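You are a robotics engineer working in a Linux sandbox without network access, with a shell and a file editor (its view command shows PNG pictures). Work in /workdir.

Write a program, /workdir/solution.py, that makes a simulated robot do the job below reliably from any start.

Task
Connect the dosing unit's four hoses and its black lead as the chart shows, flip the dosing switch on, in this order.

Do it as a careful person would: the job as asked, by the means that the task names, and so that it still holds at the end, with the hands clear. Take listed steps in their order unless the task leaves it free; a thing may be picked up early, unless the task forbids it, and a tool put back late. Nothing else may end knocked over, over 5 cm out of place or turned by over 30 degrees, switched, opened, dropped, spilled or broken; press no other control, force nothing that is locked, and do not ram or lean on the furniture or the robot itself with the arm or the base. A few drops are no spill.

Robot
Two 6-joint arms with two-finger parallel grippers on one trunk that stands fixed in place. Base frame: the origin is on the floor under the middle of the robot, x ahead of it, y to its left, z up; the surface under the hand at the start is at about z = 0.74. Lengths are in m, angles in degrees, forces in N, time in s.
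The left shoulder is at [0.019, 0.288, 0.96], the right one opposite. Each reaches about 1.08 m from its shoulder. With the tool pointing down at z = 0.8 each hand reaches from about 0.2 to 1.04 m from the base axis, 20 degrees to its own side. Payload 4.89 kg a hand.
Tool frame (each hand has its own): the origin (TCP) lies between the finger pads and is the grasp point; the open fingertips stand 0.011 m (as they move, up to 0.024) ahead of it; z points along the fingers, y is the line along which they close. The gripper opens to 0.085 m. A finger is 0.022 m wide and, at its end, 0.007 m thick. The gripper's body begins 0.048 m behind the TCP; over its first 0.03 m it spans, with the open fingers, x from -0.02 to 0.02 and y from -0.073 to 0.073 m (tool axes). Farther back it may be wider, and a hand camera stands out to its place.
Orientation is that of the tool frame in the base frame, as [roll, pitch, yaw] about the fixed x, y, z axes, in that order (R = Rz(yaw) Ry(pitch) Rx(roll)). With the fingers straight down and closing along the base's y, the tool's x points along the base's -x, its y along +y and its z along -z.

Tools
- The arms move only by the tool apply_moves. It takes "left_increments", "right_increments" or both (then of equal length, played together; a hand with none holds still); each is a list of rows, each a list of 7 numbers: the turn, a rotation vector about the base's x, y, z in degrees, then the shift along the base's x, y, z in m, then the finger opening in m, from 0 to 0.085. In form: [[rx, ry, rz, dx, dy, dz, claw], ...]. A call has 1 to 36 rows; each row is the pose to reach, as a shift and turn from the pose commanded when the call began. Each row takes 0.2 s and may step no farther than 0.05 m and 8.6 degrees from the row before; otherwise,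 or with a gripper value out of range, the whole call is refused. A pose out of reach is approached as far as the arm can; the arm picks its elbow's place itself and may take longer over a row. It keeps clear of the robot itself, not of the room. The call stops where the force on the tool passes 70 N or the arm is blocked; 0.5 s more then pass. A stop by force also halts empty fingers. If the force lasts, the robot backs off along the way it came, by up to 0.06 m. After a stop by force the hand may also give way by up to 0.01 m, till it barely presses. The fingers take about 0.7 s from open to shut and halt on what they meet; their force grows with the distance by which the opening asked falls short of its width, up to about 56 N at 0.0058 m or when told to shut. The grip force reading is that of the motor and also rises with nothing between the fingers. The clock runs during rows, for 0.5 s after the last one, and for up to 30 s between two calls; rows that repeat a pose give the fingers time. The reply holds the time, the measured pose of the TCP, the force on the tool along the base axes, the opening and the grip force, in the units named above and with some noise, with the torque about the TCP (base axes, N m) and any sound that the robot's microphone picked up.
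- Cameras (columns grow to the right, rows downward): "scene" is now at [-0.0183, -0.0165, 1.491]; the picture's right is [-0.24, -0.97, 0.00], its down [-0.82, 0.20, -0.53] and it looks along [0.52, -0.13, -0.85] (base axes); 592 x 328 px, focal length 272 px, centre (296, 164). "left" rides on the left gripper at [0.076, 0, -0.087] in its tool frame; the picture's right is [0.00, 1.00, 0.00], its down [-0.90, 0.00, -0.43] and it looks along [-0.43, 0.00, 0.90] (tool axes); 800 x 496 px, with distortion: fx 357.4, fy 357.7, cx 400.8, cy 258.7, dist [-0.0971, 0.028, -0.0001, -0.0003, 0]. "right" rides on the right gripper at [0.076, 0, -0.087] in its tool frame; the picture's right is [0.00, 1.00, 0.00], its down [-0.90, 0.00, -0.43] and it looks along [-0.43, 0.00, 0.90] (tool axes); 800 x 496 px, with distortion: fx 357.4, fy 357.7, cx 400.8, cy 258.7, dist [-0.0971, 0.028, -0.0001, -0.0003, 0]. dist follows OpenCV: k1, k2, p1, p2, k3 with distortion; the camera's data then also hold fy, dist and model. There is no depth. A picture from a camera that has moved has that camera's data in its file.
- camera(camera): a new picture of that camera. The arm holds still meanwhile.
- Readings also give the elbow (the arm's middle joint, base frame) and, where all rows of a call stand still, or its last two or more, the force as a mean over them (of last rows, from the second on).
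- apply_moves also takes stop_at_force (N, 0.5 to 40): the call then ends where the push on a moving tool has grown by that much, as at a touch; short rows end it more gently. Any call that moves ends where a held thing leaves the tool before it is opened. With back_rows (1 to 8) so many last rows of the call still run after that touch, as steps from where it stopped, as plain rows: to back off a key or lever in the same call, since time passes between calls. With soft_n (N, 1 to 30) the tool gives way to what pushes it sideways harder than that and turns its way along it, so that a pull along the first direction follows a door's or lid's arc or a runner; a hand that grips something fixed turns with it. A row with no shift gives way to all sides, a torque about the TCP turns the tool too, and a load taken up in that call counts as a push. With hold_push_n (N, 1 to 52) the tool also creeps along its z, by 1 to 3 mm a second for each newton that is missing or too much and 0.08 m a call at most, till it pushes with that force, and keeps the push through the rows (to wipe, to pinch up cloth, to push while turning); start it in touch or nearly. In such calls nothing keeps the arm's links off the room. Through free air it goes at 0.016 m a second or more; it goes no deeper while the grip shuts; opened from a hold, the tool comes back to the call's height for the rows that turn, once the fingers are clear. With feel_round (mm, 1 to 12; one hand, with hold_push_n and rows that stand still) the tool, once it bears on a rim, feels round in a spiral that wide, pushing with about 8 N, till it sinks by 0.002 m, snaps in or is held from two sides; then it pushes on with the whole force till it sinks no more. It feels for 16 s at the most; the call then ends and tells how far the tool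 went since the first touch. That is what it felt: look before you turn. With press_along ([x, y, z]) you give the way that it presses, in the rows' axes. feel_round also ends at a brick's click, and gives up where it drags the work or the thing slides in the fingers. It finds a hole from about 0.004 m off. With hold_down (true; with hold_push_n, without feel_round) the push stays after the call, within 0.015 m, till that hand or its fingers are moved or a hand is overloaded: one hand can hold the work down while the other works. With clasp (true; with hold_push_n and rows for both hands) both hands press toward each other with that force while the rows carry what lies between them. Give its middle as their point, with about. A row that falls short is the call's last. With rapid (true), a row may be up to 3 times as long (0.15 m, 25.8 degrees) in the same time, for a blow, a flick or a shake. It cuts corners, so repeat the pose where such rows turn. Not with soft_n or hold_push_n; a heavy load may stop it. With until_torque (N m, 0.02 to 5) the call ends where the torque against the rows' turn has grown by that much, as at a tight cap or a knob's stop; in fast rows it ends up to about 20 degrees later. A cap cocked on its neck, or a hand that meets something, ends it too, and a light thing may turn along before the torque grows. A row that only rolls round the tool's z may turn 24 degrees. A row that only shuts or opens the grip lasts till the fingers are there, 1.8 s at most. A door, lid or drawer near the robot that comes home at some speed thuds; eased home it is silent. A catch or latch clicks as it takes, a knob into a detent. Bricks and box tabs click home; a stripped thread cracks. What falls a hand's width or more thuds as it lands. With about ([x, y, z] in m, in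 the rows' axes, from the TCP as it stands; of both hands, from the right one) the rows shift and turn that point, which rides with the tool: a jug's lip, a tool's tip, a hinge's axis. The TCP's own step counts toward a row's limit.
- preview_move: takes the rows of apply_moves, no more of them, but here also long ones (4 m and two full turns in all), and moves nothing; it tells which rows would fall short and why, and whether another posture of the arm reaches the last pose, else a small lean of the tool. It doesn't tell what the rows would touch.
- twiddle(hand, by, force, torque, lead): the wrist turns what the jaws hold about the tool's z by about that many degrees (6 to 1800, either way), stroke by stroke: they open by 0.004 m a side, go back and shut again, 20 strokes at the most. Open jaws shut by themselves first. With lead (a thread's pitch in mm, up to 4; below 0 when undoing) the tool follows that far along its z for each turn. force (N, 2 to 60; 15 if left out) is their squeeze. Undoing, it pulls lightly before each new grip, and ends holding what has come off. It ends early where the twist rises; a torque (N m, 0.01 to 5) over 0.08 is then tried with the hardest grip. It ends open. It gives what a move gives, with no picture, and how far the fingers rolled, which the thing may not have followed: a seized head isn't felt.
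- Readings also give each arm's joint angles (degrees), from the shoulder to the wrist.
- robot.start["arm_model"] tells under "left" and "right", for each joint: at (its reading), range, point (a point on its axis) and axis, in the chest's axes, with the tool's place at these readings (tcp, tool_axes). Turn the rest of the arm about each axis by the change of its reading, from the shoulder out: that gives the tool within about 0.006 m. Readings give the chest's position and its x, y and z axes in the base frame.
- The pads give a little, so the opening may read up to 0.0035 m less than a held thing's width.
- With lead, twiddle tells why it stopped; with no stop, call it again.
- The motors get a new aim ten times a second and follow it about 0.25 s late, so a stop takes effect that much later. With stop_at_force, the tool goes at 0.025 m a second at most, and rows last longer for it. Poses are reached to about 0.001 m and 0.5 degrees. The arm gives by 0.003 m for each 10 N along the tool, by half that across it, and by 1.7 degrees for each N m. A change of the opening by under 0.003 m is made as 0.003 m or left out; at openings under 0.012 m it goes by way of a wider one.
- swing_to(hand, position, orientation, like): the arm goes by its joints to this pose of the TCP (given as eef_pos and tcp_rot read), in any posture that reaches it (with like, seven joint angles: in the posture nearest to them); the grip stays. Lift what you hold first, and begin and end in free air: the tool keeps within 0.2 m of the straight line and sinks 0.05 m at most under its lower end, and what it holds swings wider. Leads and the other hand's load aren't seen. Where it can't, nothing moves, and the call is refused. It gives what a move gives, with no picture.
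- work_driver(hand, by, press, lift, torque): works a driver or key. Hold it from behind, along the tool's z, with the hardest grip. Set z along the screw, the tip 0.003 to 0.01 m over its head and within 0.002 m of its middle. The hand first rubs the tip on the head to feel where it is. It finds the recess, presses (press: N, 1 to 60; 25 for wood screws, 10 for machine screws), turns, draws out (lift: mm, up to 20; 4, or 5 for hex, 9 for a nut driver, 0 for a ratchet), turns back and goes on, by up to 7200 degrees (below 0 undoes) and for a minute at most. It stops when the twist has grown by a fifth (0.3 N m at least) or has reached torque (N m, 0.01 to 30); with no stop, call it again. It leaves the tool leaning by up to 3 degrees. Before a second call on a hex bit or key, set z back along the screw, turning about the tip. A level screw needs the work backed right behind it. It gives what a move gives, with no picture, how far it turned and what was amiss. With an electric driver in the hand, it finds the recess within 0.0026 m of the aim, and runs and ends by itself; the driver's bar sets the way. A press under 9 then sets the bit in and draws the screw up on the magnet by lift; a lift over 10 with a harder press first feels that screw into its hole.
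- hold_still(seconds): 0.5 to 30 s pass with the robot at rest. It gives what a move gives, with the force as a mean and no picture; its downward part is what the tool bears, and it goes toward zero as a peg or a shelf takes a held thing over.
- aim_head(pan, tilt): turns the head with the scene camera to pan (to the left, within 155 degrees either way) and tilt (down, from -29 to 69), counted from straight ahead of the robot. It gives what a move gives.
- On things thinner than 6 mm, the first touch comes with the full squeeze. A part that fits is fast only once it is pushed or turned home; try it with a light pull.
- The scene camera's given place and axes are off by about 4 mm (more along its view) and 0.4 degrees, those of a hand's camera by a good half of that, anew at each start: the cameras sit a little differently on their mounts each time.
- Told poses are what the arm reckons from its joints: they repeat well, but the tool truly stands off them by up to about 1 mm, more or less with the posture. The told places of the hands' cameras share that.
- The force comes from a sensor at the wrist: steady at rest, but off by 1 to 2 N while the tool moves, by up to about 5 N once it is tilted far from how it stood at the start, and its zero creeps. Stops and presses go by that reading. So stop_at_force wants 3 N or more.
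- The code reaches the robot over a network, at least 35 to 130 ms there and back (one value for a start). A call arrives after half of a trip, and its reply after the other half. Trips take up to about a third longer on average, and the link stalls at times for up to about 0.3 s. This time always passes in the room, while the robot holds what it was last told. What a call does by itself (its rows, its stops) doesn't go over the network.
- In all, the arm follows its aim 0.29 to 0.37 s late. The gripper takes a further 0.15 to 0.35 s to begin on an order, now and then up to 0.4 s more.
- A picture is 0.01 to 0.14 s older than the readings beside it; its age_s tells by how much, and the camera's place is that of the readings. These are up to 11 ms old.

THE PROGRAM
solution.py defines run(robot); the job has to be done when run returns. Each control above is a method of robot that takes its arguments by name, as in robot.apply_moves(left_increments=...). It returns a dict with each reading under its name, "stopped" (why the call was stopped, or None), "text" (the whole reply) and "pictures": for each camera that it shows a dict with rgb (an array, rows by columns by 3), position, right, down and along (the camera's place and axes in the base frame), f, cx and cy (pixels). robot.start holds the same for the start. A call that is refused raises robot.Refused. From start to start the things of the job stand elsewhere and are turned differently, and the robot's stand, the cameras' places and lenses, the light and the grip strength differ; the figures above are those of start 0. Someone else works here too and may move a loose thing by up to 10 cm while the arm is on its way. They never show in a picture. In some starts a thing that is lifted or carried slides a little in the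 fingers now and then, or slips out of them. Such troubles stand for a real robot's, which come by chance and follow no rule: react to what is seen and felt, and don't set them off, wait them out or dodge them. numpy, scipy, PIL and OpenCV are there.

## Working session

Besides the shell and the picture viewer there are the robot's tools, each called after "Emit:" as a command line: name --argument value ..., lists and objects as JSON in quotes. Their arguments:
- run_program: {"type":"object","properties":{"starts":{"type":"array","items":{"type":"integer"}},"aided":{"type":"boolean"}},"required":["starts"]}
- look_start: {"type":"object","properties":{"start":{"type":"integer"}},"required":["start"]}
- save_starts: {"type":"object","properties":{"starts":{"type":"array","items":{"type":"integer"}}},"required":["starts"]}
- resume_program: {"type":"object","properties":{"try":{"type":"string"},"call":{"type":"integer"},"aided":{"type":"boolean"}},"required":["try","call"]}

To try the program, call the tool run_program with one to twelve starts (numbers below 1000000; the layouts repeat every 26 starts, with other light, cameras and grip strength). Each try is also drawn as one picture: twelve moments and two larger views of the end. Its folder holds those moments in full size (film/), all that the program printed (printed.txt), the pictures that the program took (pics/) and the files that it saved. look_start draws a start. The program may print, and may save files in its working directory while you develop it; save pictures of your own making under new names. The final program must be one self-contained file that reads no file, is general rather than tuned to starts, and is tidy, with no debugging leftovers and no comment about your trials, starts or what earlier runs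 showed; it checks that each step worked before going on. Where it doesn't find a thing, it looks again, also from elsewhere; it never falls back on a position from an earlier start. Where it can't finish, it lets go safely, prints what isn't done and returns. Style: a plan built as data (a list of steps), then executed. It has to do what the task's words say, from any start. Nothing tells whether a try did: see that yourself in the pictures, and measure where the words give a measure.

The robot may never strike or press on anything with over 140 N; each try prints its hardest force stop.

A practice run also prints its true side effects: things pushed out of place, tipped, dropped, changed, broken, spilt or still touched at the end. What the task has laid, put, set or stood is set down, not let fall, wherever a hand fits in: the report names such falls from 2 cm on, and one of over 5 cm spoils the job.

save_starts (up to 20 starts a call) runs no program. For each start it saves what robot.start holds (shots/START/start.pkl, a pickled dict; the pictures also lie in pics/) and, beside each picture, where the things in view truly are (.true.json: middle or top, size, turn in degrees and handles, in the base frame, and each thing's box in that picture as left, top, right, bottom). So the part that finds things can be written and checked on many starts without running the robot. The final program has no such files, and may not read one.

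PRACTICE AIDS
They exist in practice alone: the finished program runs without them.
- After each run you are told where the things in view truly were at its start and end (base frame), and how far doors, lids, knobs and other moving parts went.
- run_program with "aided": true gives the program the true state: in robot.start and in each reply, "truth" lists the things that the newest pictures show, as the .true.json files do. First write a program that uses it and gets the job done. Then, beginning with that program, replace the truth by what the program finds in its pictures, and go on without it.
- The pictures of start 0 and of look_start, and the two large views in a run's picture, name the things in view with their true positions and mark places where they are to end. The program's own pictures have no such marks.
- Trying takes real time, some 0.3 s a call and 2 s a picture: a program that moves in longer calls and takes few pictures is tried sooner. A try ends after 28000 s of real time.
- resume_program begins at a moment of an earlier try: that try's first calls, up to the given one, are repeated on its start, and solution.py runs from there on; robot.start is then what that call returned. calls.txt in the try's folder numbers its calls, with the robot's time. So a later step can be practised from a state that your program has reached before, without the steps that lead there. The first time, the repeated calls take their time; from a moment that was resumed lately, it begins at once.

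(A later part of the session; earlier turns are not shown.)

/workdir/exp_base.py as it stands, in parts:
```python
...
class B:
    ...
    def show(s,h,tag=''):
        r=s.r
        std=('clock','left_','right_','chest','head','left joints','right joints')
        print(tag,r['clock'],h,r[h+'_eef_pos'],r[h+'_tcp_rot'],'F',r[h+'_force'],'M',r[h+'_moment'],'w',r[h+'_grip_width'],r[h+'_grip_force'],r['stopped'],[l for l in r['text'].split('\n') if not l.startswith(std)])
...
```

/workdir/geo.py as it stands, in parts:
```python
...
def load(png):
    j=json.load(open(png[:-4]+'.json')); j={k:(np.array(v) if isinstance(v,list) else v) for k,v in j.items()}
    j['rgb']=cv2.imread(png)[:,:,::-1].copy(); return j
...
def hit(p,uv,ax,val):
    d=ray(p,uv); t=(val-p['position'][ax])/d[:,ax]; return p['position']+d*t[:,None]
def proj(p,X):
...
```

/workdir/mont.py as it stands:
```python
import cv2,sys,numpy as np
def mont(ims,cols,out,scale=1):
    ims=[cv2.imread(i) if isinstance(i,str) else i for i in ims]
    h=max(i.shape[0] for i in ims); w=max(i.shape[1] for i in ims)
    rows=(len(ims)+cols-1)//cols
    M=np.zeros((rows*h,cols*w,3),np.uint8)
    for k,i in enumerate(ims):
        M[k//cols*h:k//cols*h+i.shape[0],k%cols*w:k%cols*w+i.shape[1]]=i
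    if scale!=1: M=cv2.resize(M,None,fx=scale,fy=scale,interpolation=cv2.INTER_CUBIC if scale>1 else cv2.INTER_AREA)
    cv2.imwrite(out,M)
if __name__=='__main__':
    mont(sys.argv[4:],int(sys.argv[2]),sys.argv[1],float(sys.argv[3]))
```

View /workdir/v/d.png

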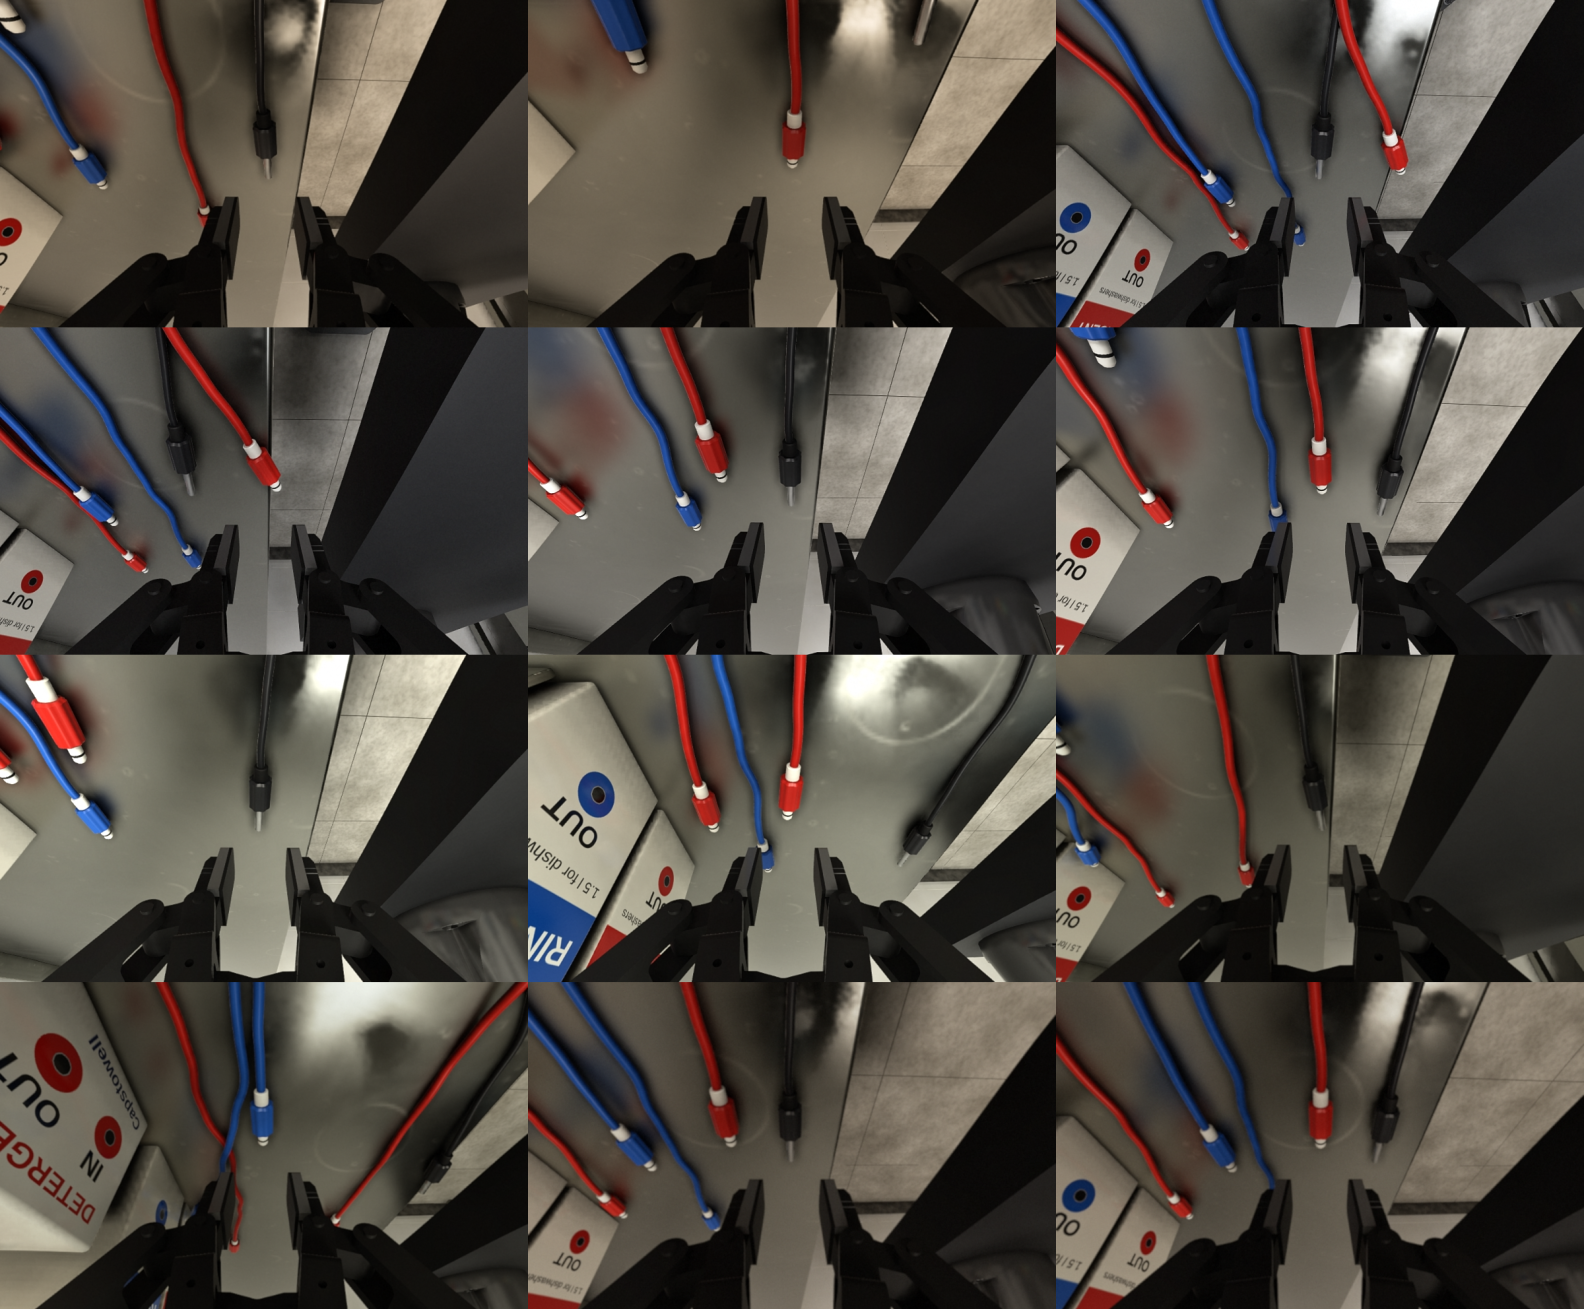

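```bash
cd /workdir; for s in 26 27 28 29 30 31 32 33 34 35 36 37; do stat -c '%y %n' runs/010_start$s/pics/000_left.png runs/010_start$s/film.png | cut -c12-19,36-; done | paste - - ; python3 - <<'E'
import json
T=json.load(open('runs/010_start26/truth.json'))
for t in T:
    if any(k in t['name'] for k in ('coupling','plug','hose','lead','switch','pack','unit','inject')): print({k:v for k,v in t.items() if k not in('box','boxes')})
print([t['name'] for t in T])
import pickle
for s in range(26):
    T=json.load(open(f'shots/{s}/pics/000_scene.true.json'))
    T=T if isinstance(T,list) else T.get('things')
    sw=[t['pivot'] for t in T if 'pivot' in t and 'switch' in t['name']]
    st=pickle.load(open(f'shots/{s}/start.pkl','rb'))
    print(s,sw,st['left_eef_pos'],st['right_eef_pos'],st['left_tcp_rot'][2],st['right_tcp_rot'][2])
print(st['arm_model']['left'])
E
```

```text
00:00:00 runs/010_start26/pics/000_left.png	00:00:00 runs/010_start26/film.png
00:00:00 runs/010_start27/pics/000_left.png	00:00:00 runs/010_start27/film.png
00:00:00 runs/010_start28/pics/000_left.png	00:00:00 runs/010_start28/film.png
00:00:00 runs/010_start29/pics/000_left.png	00:00:00 runs/010_start29/film.png
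00:00:00 runs/010_start30/pics/000_left.png	00:00:00 runs/010_start30/film.png
00:00:00 runs/010_start31/pics/000_left.png	00:00:00 runs/010_start31/film.png
00:00:00 runs/010_start32/pics/000_left.png	00:00:00 runs/010_start32/film.png
00:00:00 runs/010_start33/pics/000_left.png	00:00:00 runs/010_start33/film.png
00:00:00 runs/010_start34/pics/000_left.png	00:00:00 runs/010_start34/film.png
00:00:00 runs/010_start35/pics/000_left.png	00:00:00 runs/010_start35/film.png
00:00:00 runs/010_start36/pics/000_left.png	00:00:00 runs/010_start36/film.png
00:00:00 runs/010_start37/pics/000_left.png	00:00:00 runs/010_start37/film.png
{'name': 'red hose', 'centre': [0.405, -0.058, 0.747], 'corners': [[0.411, -0.263, 0.748], [0.411, -0.263, 0.748], [0.464, 0.138, 0.748], [0.464, 0.138, 0.748]], 'top_z': 0.751}
{'name': 'red coupling', 'centre': [0.475, 0.158, 0.749], 'size': [0.017, 0.017, 0.051], 'yaw': 153.0, 'tilt': 93, 'foot_top_z': [0.737, 0.761]}
{'name': 'red coupling', 'centre': [0.416, -0.286, 0.748], 'size': [0.017, 0.017, 0.051], 'yaw': 12.0, 'tilt': 90, 'foot_top_z': [0.738, 0.759]}
{'name': 'blue hose', 'centre': [0.418, -0.037, 0.744], 'corners': [[0.407, 0.172, 0.748], [0.439, -0.246, 0.748], [0.439, -0.246, 0.748], [0.407, 0.172, 0.748]], 'top_z': 0.749}
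{'name': 'blue coupling', 'centre': [0.408, 0.196, 0.748], 'size': [0.017, 0.017, 0.051], 'yaw': -1.0, 'tilt': 90, 'foot_top_z': [0.74, 0.757]}
{'name': 'blue coupling', 'centre': [0.442, -0.27, 0.748], 'size': [0.017, 0.017, 0.051], 'yaw': 11.0, 'tilt': 90, 'foot_top_z': [0.74, 0.757]}
{'name': 'red hose', 'centre': [0.313, 0.043, 0.744], 'corners': [[0.307, -0.167, 0.748], [0.307, -0.167, 0.748], [0.321, 0.253, 0.748], [0.321, 0.253, 0.748]], 'top_z': 0.749}
{'name': 'red coupling', 'centre': [0.321, 0.276, 0.748], 'size': [0.017, 0.017, 0.051], 'yaw': -2.0, 'tilt': 90, 'foot_top_z': [0.74, 0.757]}
{'name': 'red coupling', 'centre': [0.306, -0.191, 0.748], 'size': [0.017, 0.017, 0.051], 'yaw': 178.0, 'tilt': 90, 'foot_top_z': [0.74, 0.757]}
{'name': 'blue hose', 'centre': [0.362, -0.17, 0.744], 'corners': [[0.335, -0.378, 0.748], [0.335, -0.378, 0.748], [0.385, 0.039, 0.748], [0.385, 0.039, 0.748]], 'top_z': 0.749}
{'name': 'blue coupling', 'centre': [0.386, 0.063, 0.748], 'size': [0.017, 0.017, 0.051], 'yaw': -2.0, 'tilt': 90, 'foot_top_z': [0.74, 0.757]}
{'name': 'blue coupling', 'centre': [0.332, -0.402, 0.748], 'size': [0.017, 0.017, 0.051], 'yaw': 173.0, 'tilt': 90, 'foot_top_z': [0.74, 0.757]}
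{'name': 'black lead', 'centre': [0.274, -0.067, 0.744], 'corners': [[0.26, 0.142, 0.748], [0.287, -0.277, 0.748], [0.287, -0.277, 0.748], [0.26, 0.142, 0.748]], 'top_z': 0.749}
{'name': 'black plug', 'centre': [0.258, 0.174, 0.748], 'size': [0.017, 0.017, 0.067], 'yaw': -176.0, 'tilt': 90, 'foot_top_z': [0.74, 0.757]}
{'name': 'black plug', 'centre': [0.289, -0.308, 0.748], 'size': [0.017, 0.017, 0.067], 'yaw': 4.0, 'tilt': 90, 'foot_top_z': [0.74, 0.757]}
{'name': 'dosing switch', 'centre': [0.566, -0.164, 0.857], 'handles': [[0.565, -0.164, 0.862]], 'moves': 'turns', 'axis': [0.0, 0.0, 1.0], 'pivot': [0.565, -0.164, 0.846], 'now': 0.0, 'shut_open': [0.0, 90.0]}
['red hose', 'red coupling', 'red coupling', 'blue hose', 'blue coupling', 'blue coupling', 'red hose', 'red coupling', 'red coupling', 'blue hose', 'blue coupling', 'blue coupling', 'black lead', 'black plug', 'black plug', 'dosing switch']
0 [[0.565, -0.164, 0.846]] [0.5459, 0.1266, 1.1172] [0.4679, -0.3088, 1.2164] 180.0 180.0
1 [[0.565, -0.114, 0.846]] [0.4568, 0.1291, 1.2] [0.5195, -0.2098, 1.1359] -180.0 -180.0
2 [[0.565, -0.114, 0.846]] [0.5207, 0.2074, 1.2049] [0.4756, -0.2968, 1.1689] 180.0 -180.0
3 [[0.565, -0.114, 0.846]] [0.5298, 0.1837, 1.1986] [0.5974, -0.297, 1.1223] 180.0 180.0
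4 [[0.565, -0.114, 0.846]] [0.453, 0.1409, 1.204] [0.5765, -0.3001, 1.1622] 179.9 -179.9
5 [[0.615, -0.064, 0.846]] [0.6252, 0.3347, 1.1196] [0.5086, -0.2356, 1.2071] -180.0 -180.0
6 [[0.565, -0.114, 0.846]] [0.5309, 0.178, 1.1505] [0.5094, -0.2336, 1.2146] -179.9 -179.9
7 [[0.565, -0.114, 0.846]] [0.5189, 0.2119, 1.1789] [0.4913, -0.2698, 1.1599] 180.0 180.0
8 [[0.665, -0.114, 0.846]] [0.5775, 0.2044, 1.1552] [0.5086, -0.2357, 1.2019] 180.0 -180.0
9 [[0.615, -0.064, 0.846]] [0.5017, 0.2497, 1.1499] [0.4526, -0.1421, 1.2046] 180.0 -180.0
10 [[0.565, -0.114, 0.846]] [0.5137, 0.2248, 1.1949] [0.4912, -0.2697, 1.1438] 180.0 180.0
11 [[0.565, -0.064, 0.846]] [0.526, 0.1935, 1.18] [0.5209, -0.2074, 1.1995] -180.0 -180.0
12 [[0.615, -0.164, 0.846]] [0.5493, 0.1113, 1.1236] [0.5093, -0.3724, 1.1879] -180.0 -179.9
13 [[0.615, -0.214, 0.846]] [0.4735, 0.029, 1.1543] [0.5058, -0.349, 1.1223] 180.0 180.0
14 [[0.615, -0.164, 0.846]] [0.5404, 0.1496, 1.1581] [0.5855, -0.3837, 1.1854] -179.9 -180.0
15 [[0.565, -0.214, 0.846]] [0.4738, 0.0251, 1.1434] [0.4848, -0.4058, 1.1134] 180.0 -179.4
16 [[0.565, -0.164, 0.846]] [0.5547, 0.0793, 1.1194] [0.5777, -0.4633, 1.1793] -179.9 -180.0
17 [[0.665, -0.114, 0.846]] [0.5296, 0.1835, 1.1607] [0.5149, -0.2209, 1.2189] 180.0 -180.0
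18 [[0.665, -0.064, 0.846]] [0.5571, 0.2625, 1.1557] [0.4538, -0.1397, 1.2161] -180.0 180.0
19 [[0.615, -0.114, 0.846]] [0.5403, 0.1503, 1.1739] [0.5058, -0.2412, 1.2208] 180.0 -180.0
20 [[0.565, -0.114, 0.846]] [0.5189, 0.2111, 1.1658] [0.5901, -0.2641, 1.1186] 179.9 -180.0
21 [[0.565, -0.114, 0.846]] [0.4585, 0.1213, 1.1823] [0.5839, -0.2962, 1.153] -180.0 -179.9
22 [[0.565, -0.114, 0.846]] [0.5232, 0.2013, 1.2078] [0.5148, -0.2222, 1.2081] 180.0 180.0
23 [[0.615, -0.164, 0.846]] [0.6145, 0.1949, 1.1169] [0.5766, -0.3112, 1.1139] -179.9 -179.9
24 [[0.615, -0.064, 0.846]] [0.5582, 0.2177, 1.1751] [0.5108, -0.2304, 1.1604] 180.0 180.0
25 [[0.615, -0.114, 0.846]] [0.453, 0.1412, 1.2082] [0.497, -0.2592, 1.2128] 180.0 -180.0
{'at': [19.23, -3.19, 0.0, 83.5, 80.3, 90.0, 19.22], 'range': [[-170.0, 170.0], [-95.0, 112.0], [0.0, 0.0], [2.0, 164.0], [-66.0, 273.0], [-170.0, 170.0], [-175.0, 175.0]], 'point': [[0.06, 0.42, 0.0], [0.0145, 0.2897, 0.0], [0.0145, 0.2897, 0.0], [0.0354, 0.4212, 0.4243], [0.4002, 0.2939, 0.4903], [0.3584, 0.174, 0.4903], [0.4528, 0.141, 0.3903]], 'axis': [[0.0, 0.0, -1.0], [0.3294, 0.9442, 0.0], [0.0, 0.0, 0.0], [0.3294, 0.9442, 0.0], [-0.3294, -0.9442, 0.0], [0.9442, -0.3294, -0.0002], [0.0002, -0.0001, 1.0]], 'slides': [False, False, False, False, False, False, False], 'tcp': [0.4528, 0.141, 0.2483], 'tool_axes': [[-1.0, 0.0003, 0.0002], [0.0003, 1.0, 0.0001], [-0.0002, 0.0001, -1.0]]}
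```

```bash
cd /workdir; ls runs/005_start0/pics runs/009_start0/pics | grep png | tr '\n' ' '; python3 - <<'E'
import cv2,glob
from mont import mont
ims=[]
for s in (26,27,28,29,30,31,32,33):
    f=sorted(glob.glob(f'runs/010_start{s}/pics/*_left.png'))[-2:]
    for k in f: ims.append(cv2.imread(k)[140:300,340:460])
mont(ims,8,'v/a.png',1.8)
E
```

```text
000_left.png 000_right.png 000_scene.png 005_left.png 007_left.png 010_left.png 012_left.png 015_left.png 017_left.png 019_left.png 030_left.png 035_left.png 037_left.png 038_scene.png 000_left.png 000_right.png 000_scene.png 002_scene.png 007_left.png 010_left.png 012_left.png 016_left.png 018_left.png 021_left.png 023_right.png 026_right.png 047_right.png 
```

View /workdir/v/a.png

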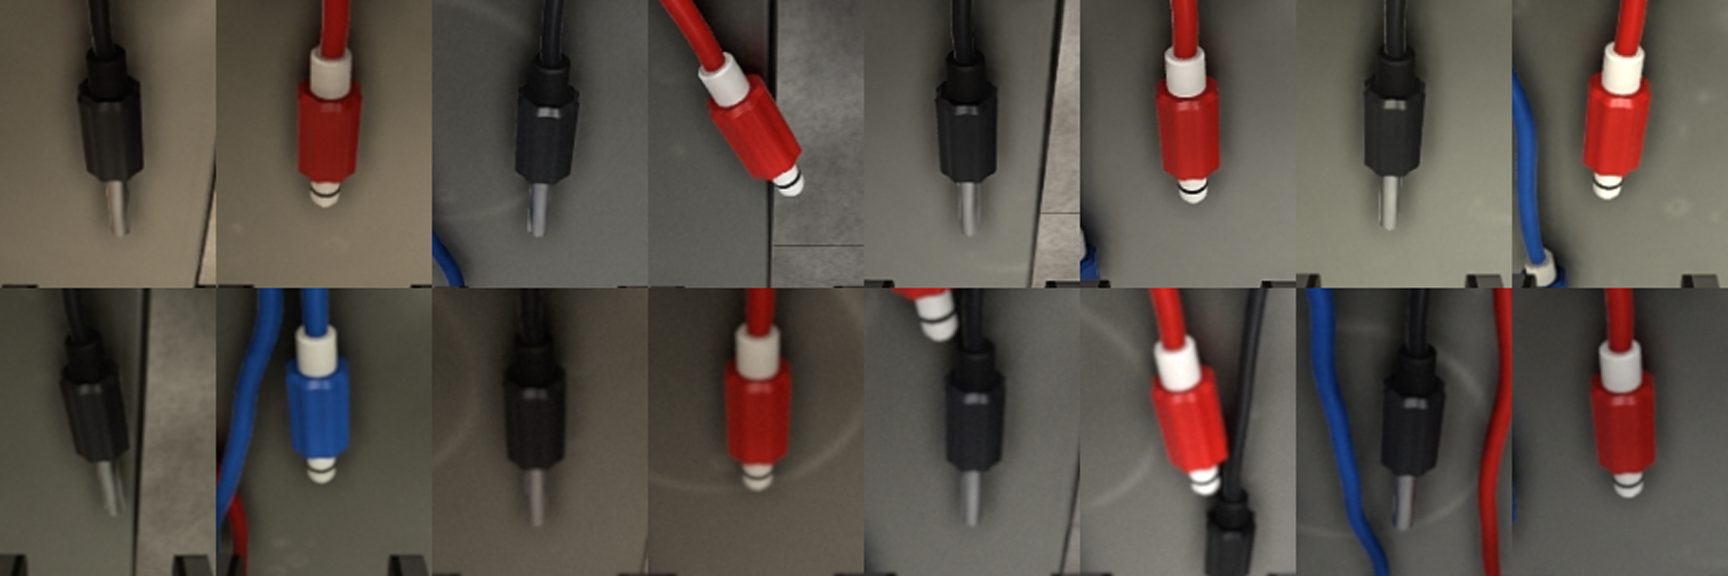

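```bash
mkdir -p /workdir/src; cd /workdir/src; cat > a_head.py <<'E'
"""Connect a dosing unit's four hoses and its probe lead as its chart shows, then switch it on."""
from dataclasses import dataclass, field

import cv2
import numpy as np
from scipy.spatial.transform import Rotation

X, Y, Z = np.eye(3)

# The bench and the things on it (m).
TABLE = 0.74
TABLE_DEPTH = 0.285            # free top between the fronts of the boxes and the near edge
BODY_RADIUS = 0.0085           # of a coupling or plug, which is held by its body
TUBE_RADIUS = 0.0035
COLLAR_END = 0.0235            # from the middle of the body back to where the tube begins
BODY_END = 0.0135              # from the middle of the body to either of its ends
TIP = {'red': 0.0275, 'blue': 0.0275, 'black': 0.0435}
HOSE_LENGTH = 0.42
LYING = TABLE + BODY_RADIUS
SOCKET_HEIGHT = TABLE + 0.0445
DISC_RADIUS = 0.013

# Each socket's colour and its distance to the left of the dosing switch.
SOCKETS = {
    'detergent pack OUT': ('red', 0.408),
    'rinse aid pack OUT': ('blue', 0.307),
    'detergent IN': ('red', 0.208),
    'detergent OUT': ('red', 0.160),
    'rinse aid IN': ('blue', 0.103),
    'rinse aid OUT': ('blue', 0.055),
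    'unit PROBE': ('black', 0.0),
    'injector WASH': ('red', -0.091),
    'injector RINSE': ('blue', -0.146),
    'injector PROBE': ('black', -0.201),
}
PACKS = ('detergent pack OUT', 'rinse aid pack OUT')


def unit(vector):
    return vector / np.linalg.norm(vector, axis=-1, keepdims=True)


def heading(yaw):
    """The level unit vectors that point at these angles (degrees) from the base's x."""
    angle = np.radians(yaw)
    return np.stack([np.cos(angle), np.sin(angle), np.zeros_like(angle)], axis=-1)


def yaw_of(vector):
    return np.degrees(np.arctan2(vector[1], vector[0]))


def at_height(point, z):
    return np.array([point[0], point[1], z])
E
cat > b_vision.py <<'E'


# ---------------------------------------------------------------- pictures

class View:
    """A hand camera's picture, with the means to look up points of the room in it."""

    FINGER_ROW = 0.1           # below this slope from the camera's axis the fingers hide the room

    def __init__(self, picture):
        self.eye = np.array(picture['position'], float)
        self.axes = np.array([picture[name] for name in ('right', 'down', 'along')], float)
        self.focal = np.array([picture['f'], picture.get('fy', picture['f'])], float)
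        self.centre = np.array([picture['cx'], picture['cy']], float)
        self.dist = np.array(picture.get('dist', np.zeros(5)), float)
        rgb = cv2.GaussianBlur(np.asarray(picture['rgb'], np.float32), (0, 0), 0.6)
        pixels = rgb.reshape(-1, 3)[::7]
        grey = np.ptp(pixels, axis=1) < 0.35 * pixels.max(axis=1)
        cast = np.median(pixels[grey], axis=0) + 1 if grey.any() else np.ones(3)
        r, g, b = np.moveaxis(rgb * (cast.mean() / cast).astype(np.float32), 2, 0)
        self.layers = {
            'red': np.clip((r - np.maximum(g, b)) / (r + 20), 0, 1),
            'blue': np.clip((b - np.maximum(r, 0.6 * g)) / (b + 20), 0, 1),
            'black': -np.log(np.maximum(np.maximum(r, g), b) + 8),
            'white': 0.7 * np.log(np.minimum(np.minimum(r, g), b) + 20),
        }

    def slopes(self, points):
        local = (points - self.eye) @ self.axes.T
        return local[..., :2] / np.maximum(local[..., 2:], 1e-3)

    def project(self, points):
        slopes = np.clip(self.slopes(points), -3, 3)
        x, y = slopes[..., 0], slopes[..., 1]
        k1, k2, p1, p2, k3 = self.dist
        r2 = x * x + y * y
        radial = 1 + r2 * (k1 + r2 * (k2 + r2 * k3))
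        bent = np.stack([x * radial + 2 * p1 * x * y + p2 * (r2 + 2 * x * x),
                         y * radial + 2 * p2 * x * y + p1 * (r2 + 2 * y * y)], axis=-1)
        return bent * self.focal + self.centre

    def sees(self, points):
        pixel = self.project(points)
        size = np.array(self.layers['red'].shape[::-1])
        inside = ((pixel > 2) & (pixel < size - 3)).all(axis=-1)
        return inside & (self.slopes(points)[..., 1] < self.FINGER_ROW)

    def sample(self, layer, points):
        """The values of a layer at a two-dimensional array of points."""
        return cv2.remap(self.layers[layer], self.project(points).astype(np.float32), None,
                         cv2.INTER_LINEAR, borderMode=cv2.BORDER_REPLICATE)

    def pixel_size(self, point):
        return np.linalg.norm(point - self.eye) / self.focal[0]


def disc(diameter):
    return cv2.getStructuringElement(cv2.MORPH_ELLIPSE, (diameter, diameter))


def maximise(score, spreads, rounds, count=240):
    """Search round zero for the offsets that score(offsets, stage) likes best, coarse to fine."""
    random = np.random.default_rng(0)
    best, spread = np.zeros(len(spreads)), np.array(spreads, float)
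    for stage in np.linspace(0, 1, rounds):
        trials = best + spread * random.standard_normal((count, len(best)))
        trials[0] = best
        elite = trials[np.argsort(-score(trials, stage))[:count // 12]]
        best, spread = elite.mean(axis=0), 0.35 * spread + 0.8 * elite.std(axis=0)
    return best, float(score(best[None], 1.0)[0])


# ---------------------------------------------------------------- sockets

def socket_score(view, colour, centres, margin):
    """How well a disc with a dark hole, facing the robot, shows at each of these centres."""
    angles = np.radians(np.arange(0, 360, 15))
    ring = np.outer(np.cos(angles), Y) + np.outer(np.sin(angles), Z)

    def circle(layer, radius):
        return view.sample(layer, centres[:, None] + radius * ring)

    rim = circle(colour, DISC_RADIUS - margin) - circle(colour, DISC_RADIUS + margin)
    if colour == 'black':
        return np.tanh(rim / 0.35).mean(axis=1)
    hole = circle(colour, 0.0085) - circle(colour, 0.003)
    return 0.8 * np.tanh(rim / 0.5).mean(axis=1) + 0.2 * np.tanh(hole / 0.4).mean(axis=1)


def fit_socket(view, colour, guess, reach):
    """The socket's mouth within reach of the guess, and how clearly it shows."""
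    steps = np.arange(-reach, reach + 1e-6, 0.002)
    grid = guess + (steps[:, None, None] * X + steps[None, :, None] * Y).reshape(-1, 3)
    start = grid[np.argmax(socket_score(view, colour, grid, 0.003))]
    fine = 1.5 * view.pixel_size(start)

    def score(offsets, stage):
        return socket_score(view, colour, start + offsets @ [X, Y], 0.003 + stage * (fine - 0.003))

    offset, clarity = maximise(score, [0.002, 0.0015], 5, 120)
    return start + offset @ [X, Y], clarity


def find_row(views):
    """The point of the boxes' fronts under the switch, from the pattern of coloured sockets."""
    step = 0.003
    xs, ys = np.arange(0.3, 0.9, step), np.arange(-0.8, 0.7, step)
    grid = np.stack(np.broadcast_arrays(xs[:, None], ys[None], SOCKET_HEIGHT), axis=-1)
    clarity = {}
    for colour in ('red', 'blue'):
        clarity[colour] = np.zeros(grid.shape[:2], np.float32)
        for view in views:
            near = cv2.dilate(view.sample(colour, grid), disc(7)) > 0.3
            rows, columns = np.nonzero(near & view.sees(grid))
            for part in np.array_split(np.arange(len(rows)), len(rows) // 8000 + 1):
                if len(part):
                    cells = rows[part], columns[part]
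                    found = socket_score(view, colour, grid[cells], 0.003)
                    clarity[colour][cells] = np.maximum(clarity[colour][cells], found)
        clarity[colour] = cv2.dilate(clarity[colour], disc(3))
    fixed = [socket for name, socket in SOCKETS.items() if name not in PACKS and socket[0] != 'black']
    pattern = np.mean([np.roll(clarity[colour], -round(left / step), axis=1)
                       for colour, left in fixed], axis=0)
    pattern = cv2.GaussianBlur(pattern, (0, 0), 0.8)
    cell = np.unravel_index(np.argmax(pattern), pattern.shape)
    return grid[cell] if pattern[cell] > 0.3 else None


# ---------------------------------------------------------------- couplings and plugs

def edge_model(colour):
    """Points on the edges of a coupling or plug, grouped by the layer in which they show.

    A row is: place along the axis, radius when seen from behind, radius when seen from ahead,
    angle round the axis from the line of sight, the way out across the edge (sideways, along
    the axis) and weight.
    """
    def sides(first, last, count, radius, weight):
        return [(s, radius, radius, 90 * side, side, 0, weight)
                for s in np.linspace(first, last, count) for side in (-1, 1)]

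    def rim(s, behind, ahead, angles, way, weight):
        return [(s, behind, ahead, angle, 0, way, weight) for angle in angles]

    body, collar, nose = BODY_RADIUS - 0.0002, 0.00525, 0.00475
    flanks = sides(-0.011, 0.011, 7, body, 1.0)
    if colour == 'black':
        layers = {'black': flanks + sides(-0.0225, -0.019, 2, collar, 0.7)
                  + sides(-0.036, -0.029, 3, 0.0028, 0.5)
                  + rim(BODY_END, body, -body, (-45, -30, 30, 45), 1, 1.5)
                  + rim(BODY_END, body, 0.0028, (0,), 1, 1.5)
                  + rim(-BODY_END, -body, body, (-60, 60), -1, 1.0)}
    else:
        layers = {colour: flanks + sides(-0.036, -0.029, 3, TUBE_RADIUS, 0.6)
                  + rim(BODY_END, body, nose, (-20, 0, 20), 1, 1.5)
                  + rim(-BODY_END, collar, body, (-25, 0, 25), -1, 1.5)
                  + rim(-COLLAR_END, TUBE_RADIUS, collar, (-15, 15), 1, 1.5),
                  'white': sides(-0.022, -0.018, 2, collar, 0.5) + sides(0.0195, 0.0245, 2, nose, 0.5)
                  + rim(-BODY_END, collar, body, (-15, 15), 1, 1.0)
                  + rim(BODY_END, body, nose, (0,), -1, 1.0)}
    return {layer: np.array(rows).T for layer, rows in layers.items()}


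EDGES = {colour: edge_model(colour) for colour in TIP}


@dataclass(eq=False)
class End:
    """A coupling or plug: the middle of its body, the way its nose points, how clearly it shows."""
    colour: str
    centre: np.ndarray
    axis: np.ndarray
    clarity: float = 0.0


def end_score(view, colour, centres, axes, margin):
    """How well the edges of a coupling or plug show at each of these poses."""
    sight = unit(view.eye - centres)
    across = unit(np.cross(axes, sight))
    facing = np.cross(across, axes)
    slant = np.sum(axes * sight, axis=1, keepdims=True)
    stretch = 1 / np.maximum(np.sqrt(1 - slant ** 2), 0.4)
    total = weights = 0.0
    for layer, (s, behind, ahead, angle, sideways, lengthways, weight) in EDGES[colour].items():
        radius = np.where(slant < 0, behind, ahead)
        values = []
        for shift in (-margin, margin):
            along = s + shift * lengthways * stretch
            aside = radius * np.sin(np.radians(angle)) + shift * sideways
            toward = radius * np.cos(np.radians(angle))
            values.append(view.sample(layer, centres[:, None] + along[..., None] * axes[:, None]
                                      + aside[..., None] * across[:, None]
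                                      + toward[..., None] * facing[:, None]))
        total = total + np.tanh((values[0] - values[1]) / 0.5) @ weight
        weights += weight.sum()
    return total / weights


def fit_end(views, guess, shift, turn, lift=0.0, nod=0.0):
    """Refine an end's pose; the arguments tell how far off the guess may be (m and degrees)."""
    left = unit(np.cross(Z, guess.axis))
    up = np.cross(guess.axis, left)
    level = np.cross(left, Z)

    def poses(offsets):
        return (guess.centre + offsets[:, :3] @ [level, left, Z],
                unit(guess.axis + np.radians(offsets[:, 3:]) @ [left, up]))

    def score(offsets, stage):
        margins = [0.003 + stage * (1.3 * view.pixel_size(guess.centre) - 0.003) for view in views]
        return np.mean([end_score(view, guess.colour, *poses(offsets), margin)
                        for view, margin in zip(views, margins)], axis=0)

    offset, clarity = maximise(score, [shift, shift, lift, turn, nod], 8)
    centres, axes = poses(offset[None])
    return End(guess.colour, centres[0], axes[0], clarity)


def search_end(view, colour, near, yaws, reach):
    """The best fitting end that lies on the table within reach of a point, at one of these yaws."""
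    steps = np.arange(-reach, reach + 1e-6, 0.003)
    dx, dy, yaw = (values.ravel() for values in np.meshgrid(steps, steps, yaws))
    centres = at_height(near, LYING) + np.outer(dx, X) + np.outer(dy, Y)
    best = np.argmax(end_score(view, colour, centres, heading(yaw), 0.003))
    return fit_end([view], End(colour, centres[best], heading(yaw[best])), 0.002, 6)


# ---------------------------------------------------------------- the table top

@dataclass(eq=False)
class Hose:
    """A hose or lead: its free ends (the right one first) and the course of its tube."""
    colour: str
    ends: list
    path: np.ndarray = field(default_factory=lambda: np.zeros((0, 3)))


class TableMap:
    """The top of the table as the given views show it, and the hoses that lie on it."""

    STEP = 0.0015
    CLEAR_END = {'red': 0.4, 'blue': 0.4, 'black': 0.3}

    def __init__(self, views, row, free):
        """free(points) tells where on the table a loose hose can lie."""
        self.views = views
        self.origin = np.array([row[0] - TABLE_DEPTH - 0.04, row[1] - 0.34, TABLE + TUBE_RADIUS])
        rows, columns = np.mgrid[:round(0.6 / self.STEP), :round(1.6 / self.STEP)]
        self.grid = self.origin + self.STEP * (rows[..., None] * X + columns[..., None] * Y)
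        distances = np.array([np.where(view.sees(self.grid),
                                       np.linalg.norm(self.grid - view.eye, axis=-1), np.inf)
                              for view in views])
        self.source = distances.argmin(axis=0)
        self.valid = np.isfinite(distances.min(axis=0)) & free(self.grid)
        self.tubes, self.bodies = {}, {}
        for colour in TIP:
            layers = [view.sample(colour, self.grid) for view in views]
            self.tubes[colour] = self.merge(
                [np.tanh(cv2.morphologyEx(layer, cv2.MORPH_TOPHAT, disc(11)) / 0.35) for layer in layers])
            self.bodies[colour] = self.merge(
                [cv2.erode(cv2.morphologyEx(layer, cv2.MORPH_TOPHAT, disc(23)), disc(7)) for layer in layers])

    def merge(self, maps):
        return np.where(self.valid, np.choose(self.source, maps), 0).astype(np.float32)

    def lookup(self, values, points):
        cells = np.rint((points - self.origin)[..., :2] / self.STEP).astype(int)
        cells = np.clip(cells, 0, np.array(values.shape) - 1)
        return values[cells[..., 0], cells[..., 1]]

    def ends(self, colour):
        """All ends of this colour that show, the clearest first."""
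        thick = cv2.GaussianBlur(self.bodies[colour], (0, 0), 1.5)
        peaks = np.argwhere((thick == cv2.dilate(thick, disc(13))) & (thick > 0.15))
        peaks = sorted(map(tuple, peaks), key=lambda cell: -thick[cell])[:30]
        found = [search_end(self.views[self.source[cell]], colour, self.grid[cell],
                            np.arange(0, 360, 12), 0.009) for cell in peaks]
        ends = []
        for end in sorted(found, key=lambda end: -end.clarity):
            if end.clarity > self.CLEAR_END[colour] and all(
                    np.linalg.norm(end.centre - other.centre) > 0.015 for other in ends):
                ends.append(end)
        return ends

    def follow(self, end, others):
        """Follow the tube from an end. Gives its likeliest course and those to the other ends."""
        pace, turns = 0.006, np.arange(-21, 22, 7.0)
        paths = at_height(end.centre - COLLAR_END * end.axis, self.origin[2])[None, None]
        yaws, scores = np.array([yaw_of(-end.axis)]), np.zeros(1)
        likeliest, joins = (0.0, paths[0]), {}
        for count in range(1, round(1.12 * HOSE_LENGTH / pace)):
            parent, turn = (values.ravel() for values in np.meshgrid(np.arange(len(yaws)), turns))
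            yaws = yaws[parent] + turn
            ahead = pace * heading(yaws)
            tips = paths[parent, -1] + ahead
            seen = np.mean([self.lookup(self.tubes[end.colour], tips - part * ahead)
                            for part in (0, 0.5)], axis=0)
            scores = scores[parent] + seen - 0.35 - 0.35 * (turn / turns[-1]) ** 2
            order = np.argsort(-scores)
            states = np.column_stack([tips[order, :2] / 0.002, yaws[order] / 10]).round()
            keep = order[np.sort(np.unique(states, axis=0, return_index=True)[1])[:300]]
            paths = np.concatenate([paths[parent[keep]], tips[keep, None]], axis=1)
            yaws, scores = yaws[keep], scores[keep]
            if count * pace <= HOSE_LENGTH and scores[0] > likeliest[0]:
                likeliest = scores[0], paths[0]
            for other in others if count * pace > 0.88 * HOSE_LENGTH else ():
                gap = (paths[:, -1] - (other.centre - COLLAR_END * other.axis))[:, :2]
                meets = np.flatnonzero((np.linalg.norm(gap, axis=1) < 0.007)
                                       & (heading(yaws) @ other.axis > 0.75))
                if len(meets):
                    merit = scores[meets[0]] / count - 3 * abs(count * pace - HOSE_LENGTH)
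                    if merit > joins.get(other, (0.0,))[0]:
                        joins[other] = merit, paths[meets[0]]
        return likeliest[1], joins

    def hoses(self, colour, ignore):
        """The hoses of this colour that have a free end; ignore(end) leaves ends out."""
        ends = [end for end in self.ends(colour) if not ignore(end)]
        traces = {end: self.follow(end, [other for other in ends if other is not end]) for end in ends}
        pairs = [(merit * min(end.clarity, other.clarity), end, other, path)
                 for end in ends for other, (merit, path) in traces[end][1].items()]
        hoses = []
        for _, end, other, path in sorted(pairs, key=lambda pair: -pair[0]):
            if end in ends and other in ends:
                ends.remove(end)
                ends.remove(other)
                forward = end.centre[1] < other.centre[1]
                hoses.append(Hose(colour, [end, other], path) if forward
                             else Hose(colour, [other, end], path[::-1]))
        return hoses + [Hose(colour, [end], traces[end][0]) for end in ends if len(traces[end][0]) > 8]
E
cd ..; cat > lib.py <<'E'
import glob,json,os,sys,time
import numpy as np, cv2
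np.set_printoptions(precision=4,suppress=True,linewidth=200)
exec(''.join(open(f).read() for f in sorted(glob.glob('/workdir/src/[a-y]_*.py'))))
from geo import load
from mont import mont
def V(f):
    p=load(f); v=View(p); v.bgr=p['rgb'][:,:,::-1].copy(); return v
def draw_end(im,v,e,col=(0,255,0),k=1):
    a,b,c=v.project(np.array([e.centre-COLLAR_END*e.axis,e.centre+TIP[e.colour]*e.axis,e.centre]))*k+(k-1)/2
    cv2.line(im,tuple(np.int32(a*16)),tuple(np.int32(b*16)),col,1,cv2.LINE_AA,4); cv2.circle(im,tuple(np.int32(b*16)),32,col,-1,cv2.LINE_AA,4)
    cv2.putText(im,'%.2f'%e.clarity,(int(c[0])-12,int(c[1])-10),0,0.4,(0,255,255),1)
def draw_hose(im,v,h,col):
    cv2.polylines(im,[np.int32(v.project(h.path))],False,col,1,cv2.LINE_AA)
    for e in h.ends: draw_end(im,v,e,col)
E
cat > t1.py <<'E'
from lib import *
ims=[]
for s in range(26,38):
    d=f'runs/010_start{s}'; T=json.load(open(d+'/truth.json')); sw=[t['pivot'] for t in T if 'pivot' in t][0]
    L=sorted(glob.glob(d+'/pics/*_left.png')); R=sorted(glob.glob(d+'/pics/*_right.png'))
    vl,vr,top=V(L[1]),V(R[1]),V(L[2])
    t=time.time(); row=find_row([vl,vr]); t1=time.time()-t
    out=[]
    for n,(c,u) in SOCKETS.items():
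        g=row+u*Y; v=vl if u>0.08 else vr
        p,q=fit_socket(v,c,g,0.01); out.append('%.0f,%.0f(%.2f)'%((p[0]-sw[0]+0.061)*1e3,(p[1]-sw[1]-u)*1e3,q))
    print(s,np.round((row-sw+[0.061,0,0])[:2]*1e3),'%.1fs'%t1,' '.join(out))
    t=time.time()
    m=TableMap([top],row,lambda P:(P[...,0]<row[0]-0.003)|(P[...,1]>row[1]+0.47))
    im=top.bgr.copy(); errs=[]
    for c in TIP:
        H=m.hoses(c,lambda e:False)
        for k,h in enumerate(H):
            draw_hose(im,top,h,[(0,255,0),(255,0,255),(0,255,255),(255,255,0)][k%4])
            for e in h.ends:
                cc=e.centre+e.axis*(TIP[c]-COLLAR_END)/2
                dd=min((np.array(t_['centre'])-cc for t_ in T if t_['name'] in (c+' coupling',c+' plug')),key=np.linalg.norm)
                errs.append('%s%d:%.0f,%.0f'%(c[:3],len(h.ends),dd[0]*1e3,dd[1]*1e3))
    print('   %.1fs'%(time.time()-t),' '.join(errs))
    ims.append(im[:310])
mont(ims,2,'v/a.png')
E
python3 t1.py
```

```text
26 [-3.  0.] 0.2s 1,5(0.75) 1,4(0.70) 1,3(0.76) 1,2(0.76) 1,2(0.66) -5,-0(0.65) -5,-2(1.00) -6,-2(0.69) -6,-2(0.58) -6,-2(0.96)
   7.4s red2:1,-2 red2:-0,-4 red2:2,-2 red2:1,-5 blu2:1,-1 blu2:-0,-4 blu2:1,-1 blu2:0,-3 bla2:2,-3 bla2:2,-3 bla2:-142,-21 bla2:-237,-4 bla2:-205,43 bla2:-140,85 bla1:-231,139 bla1:-11,90 bla1:69,-207 bla1:39,127 bla1:5,-153 bla1:69,-232 bla1:-87,-145 bla1:-24,-107 bla1:-140,124 bla1:-164,76 bla1:-145,203 bla1:-128,-110 bla1:-86,-124 bla1:-205,-68 bla1:52,-151 bla1:-107,-164 bla1:20,-55
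27 [0. 4.] 0.2s 2,1(0.75) 2,2(0.71) 2,2(0.78) 2,2(0.77) 2,2(0.69) -3,3(0.68) -3,2(1.00) -3,3(0.77) -3,3(0.45) -3,3(0.95)
   7.1s red2:-1,-2 red2:0,2 red2:-1,-2 red2:-2,1 blu2:-0,-3 blu2:-0,2 blu2:-1,-1 blu2:-1,2 bla2:-1,-3 bla2:-1,1 bla2:-45,-30 bla2:45,24 bla2:-231,-61 bla2:-116,-6 bla2:-201,64 bla2:-137,117 bla1:67,220 bla1:5,120 bla1:67,73 bla1:17,-168 bla1:66,196 bla1:-190,-172 bla1:-126,78 bla1:11,74 bla1:-102,-61 bla1:-99,-179 bla1:-97,14 bla1:66,18 bla1:-199,-87 bla1:-229,-222 bla1:-230,-152 bla1:-28,203
28 [3. 1.] 0.2s 6,2(0.77) 5,1(0.72) 5,0(0.78) 4,0(0.78) 4,0(0.70) 5,3(0.70) 5,0(1.00) 5,-1(0.73) 5,-1(0.56) 5,-2(0.97)
   6.0s red2:-2,1 red2:-5,3 red2:-2,-1 red2:-5,2 blu2:-2,0 blu2:-5,2 blu2:-2,-1 blu2:-4,2 bla2:-265,182 bla2:-4,-27 bla2:-73,13 bla2:-193,89 bla1:-6,3 bla1:31,-146 bla1:0,144 bla1:-5,-55 bla1:30,-171 bla1:24,190 bla1:-14,69 bla1:-72,75 bla1:-8,-16 bla1:-240,-24 bla1:-240,70 bla1:-108,-61 bla1:-239,25 bla1:-78,105
29 [-3.  1.] 0.2s 1,-0(0.73) 1,0(0.70) -0,1(0.76) -0,1(0.77) -1,2(0.72) -2,-1(0.70) -2,-2(1.00) -3,-2(0.72) -3,-2(0.56) -3,-1(0.96)
   7.6s red2:3,-2 red2:1,3 red2:2,-3 red2:-0,2 blu2:2,-1 blu2:-1,3 blu2:3,-3 blu2:1,1 bla2:1,-5 bla2:-1,3 bla2:-236,93 bla2:-166,157 bla1:-195,-84 bla1:54,212 bla1:-134,49 bla1:-193,204 bla1:-163,-121 bla1:-136,48 bla1:-187,-15 bla1:-230,211 bla1:-196,-191 bla1:-191,-225 bla1:-197,-81 bla1:-172,49 bla1:-165,143 bla1:-112,-43 bla1:24,176 bla1:-236,-10 bla1:-194,-99 bla1:-101,156 bla1:-198,-159
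30 [0. 4.] 0.2s 1,1(0.66) 1,1(0.61) 1,2(0.68) 1,2(0.68) 0,3(0.61) -2,2(0.65) -1,1(1.00) -1,1(0.69) -0,1(0.56) 1,1(0.97)
   7.1s red2:2,-1 red2:2,4 red2:1,-2 red2:0,4 blu2:2,-2 blu2:2,3 blu2:2,-4 blu2:1,2 bla2:1,-5 bla2:0,3 bla2:-171,-81 bla2:-220,-40 bla2:-161,-6 bla2:-186,52 bla1:-7,29 bla1:-187,104 bla1:109,-222 bla1:17,106 bla1:86,-143 bla1:-109,-196 bla1:-43,167 bla1:-204,93 bla1:-72,46 bla1:15,57 bla1:-23,-128 bla1:-101,-159 bla1:-161,-37 bla1:-173,103
31 [ 1. -1.] 0.2s 3,1(0.61) 3,-0(0.58) 3,-2(0.66) 2,-3(0.65) 2,-4(0.55) 3,6(0.58) 3,4(0.99) 3,3(0.64) 3,2(0.46) 3,1(0.93)
   5.9s red2:-1,5 red2:-2,0 red2:2,8 red2:1,1 blu2:-1,7 blu2:-1,0 blu2:1,4 blu2:-1,-1 bla2:3,6 bla2:-35,26 bla1:-2,30 bla1:52,-232 bla1:47,128 bla1:-185,-176 bla1:-114,-35 bla1:-46,-28 bla1:-40,10 bla1:-194,-98 bla1:-59,35 bla1:-112,-8 bla1:-52,35 bla1:-225,-59 bla1:-144,-30
32 [3. 1.] 0.2s 4,3(0.61) 4,1(0.59) 3,0(0.64) 3,0(0.61) 3,0(0.61) 3,1(0.72) 3,0(1.00) 3,0(0.75) 3,0(0.57) 3,0(0.96)
   5.8s red2:-2,2 red2:-3,1 red2:-1,1 red2:-1,1 blu2:-2,2 blu2:-2,1 blu2:-2,2 blu2:-2,1 bla2:-1,-1 bla2:-31,61 bla1:-260,118 bla1:-3,28 bla1:38,-211 bla1:39,126 bla1:6,90 bla1:-59,49 bla1:-90,-117 bla1:16,-117 bla1:37,-236 bla1:-233,-196 bla1:-65,14 bla1:-234,-98 bla1:-117,68
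33 [3. 1.] 0.2s 6,3(0.68) 6,2(0.65) 6,1(0.72) 6,1(0.71) 7,0(0.65) -1,-0(0.67) -0,-1(1.00) 0,-2(0.69) 1,-2(0.56) 1,-2(0.97)
   6.4s red2:-5,0 red2:-4,0 red2:-3,1 red2:-4,1 blu2:-4,0 blu2:-3,1 blu2:-4,1 blu2:-4,1 bla2:-4,0 bla2:-4,1 bla1:-206,56 bla1:30,-128 bla1:80,210 bla1:74,-179 bla1:81,64 bla1:79,186 bla1:-35,-178 bla1:51,23 bla1:78,22 bla1:-179,-56 bla1:-177,-154 bla1:-177,-232 bla1:-179,-88 bla1:-115,59 bla1:19,-140 bla1:-106,14
34 [-1. -2.] 0.2s -1,-3(0.70) -1,-2(0.63) -2,-2(0.74) -2,-1(0.74) -2,-1(0.68) -1,-2(0.65) -1,-3(0.99) -1,-3(0.70) -1,-4(0.51) -1,-3(0.93)
   6.4s red2:3,1 red2:2,6 red2:1,-1 red2:1,5 blu2:3,-1 blu2:2,5 blu2:2,-2 blu2:2,4 bla2:1,-3 bla2:1,5 bla2:-245,96 bla2:-7,-101 bla2:-188,97 bla2:-168,122 bla1:-76,-136 bla1:66,109 bla1:-132,70 bla1:-225,-184 bla1:-187,-212 bla1:-159,75 bla1:65,83 bla1:-99,-96 bla1:65,62 bla1:43,90 bla1:-158,221 bla1:-67,-143 bla1:-218,-69
35 [1. 2.] 0.2s -2,2(0.73) -2,2(0.67) -1,3(0.75) -1,3(0.76) -1,3(0.66) 1,0(0.58) 1,-1(0.99) 1,-0(0.70) 1,0(0.50) 2,-0(0.94)
   6.7s red2:0,-3 red2:3,-0 red2:-0,-4 red2:1,-0 blu2:1,-5 blu2:1,-0 blu2:1,-3 blu2:3,1 bla2:0,-6 bla2:3,1 bla2:-123,-154 bla2:-180,-152 bla1:-24,-79 bla1:-180,51 bla1:64,105 bla1:-172,200 bla1:-173,96 bla1:-121,-148 bla1:-186,-197 bla1:-184,-213 bla1:-115,-227 bla1:-103,-186 bla1:-182,-60 bla1:-155,156 bla1:-182,-101 bla1:-156,129 bla1:-142,33 bla1:-222,-121
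36 [0. 1.] 0.2s -1,2(0.72) -1,1(0.68) -1,0(0.73) -1,0(0.73) -1,-0(0.66) 2,2(0.66) 2,1(1.00) 2,1(0.71) 1,0(0.55) 1,0(0.92)
   6.9s red2:2,2 red2:1,-0 red2:2,2 red2:2,0 blu2:1,2 blu2:1,-0 blu2:2,1 blu2:2,-1 bla2:3,-0 bla2:1,26 bla2:-266,68 bla2:-72,-218 bla2:23,-171 bla2:-113,-83 bla2:-99,-167 bla2:-106,-105 bla1:-9,24 bla1:36,76 bla1:-138,52 bla1:-102,-8 bla1:34,198 bla1:-151,185 bla1:-239,-150 bla1:-239,-75 bla1:-239,-44 bla1:-139,107 bla1:-115,37 bla1:14,0 bla1:-74,-145
37 [ 3. -1.] 0.2s 4,-1(0.71) 3,-0(0.70) 3,-1(0.74) 3,-0(0.75) 3,-0(0.67) 0,2(0.59) 0,1(0.99) 1,1(0.70) 1,1(0.50) 1,1(0.91)
   7.4s red2:-1,0 red2:-1,7 red2:-1,-1 red2:-2,5 blu2:1,-0 blu2:-1,2 blu2:-0,-0 blu2:-2,4 bla2:-1,-4 bla2:-4,5 bla2:-246,112 bla2:24,-102 bla2:-230,-1 bla2:-114,54 bla2:-179,-179 bla2:-178,-121 bla1:40,-198 bla1:-170,-57 bla1:-160,-227 bla1:-174,211 bla1:-14,60 bla1:37,138 bla1:-227,112 bla1:-231,-55 bla1:-201,72 bla1:-225,-132 bla1:-163,-241 bla1:-121,32 bla1:-176,159 bla1:-127,94 bla1:-162,186
```

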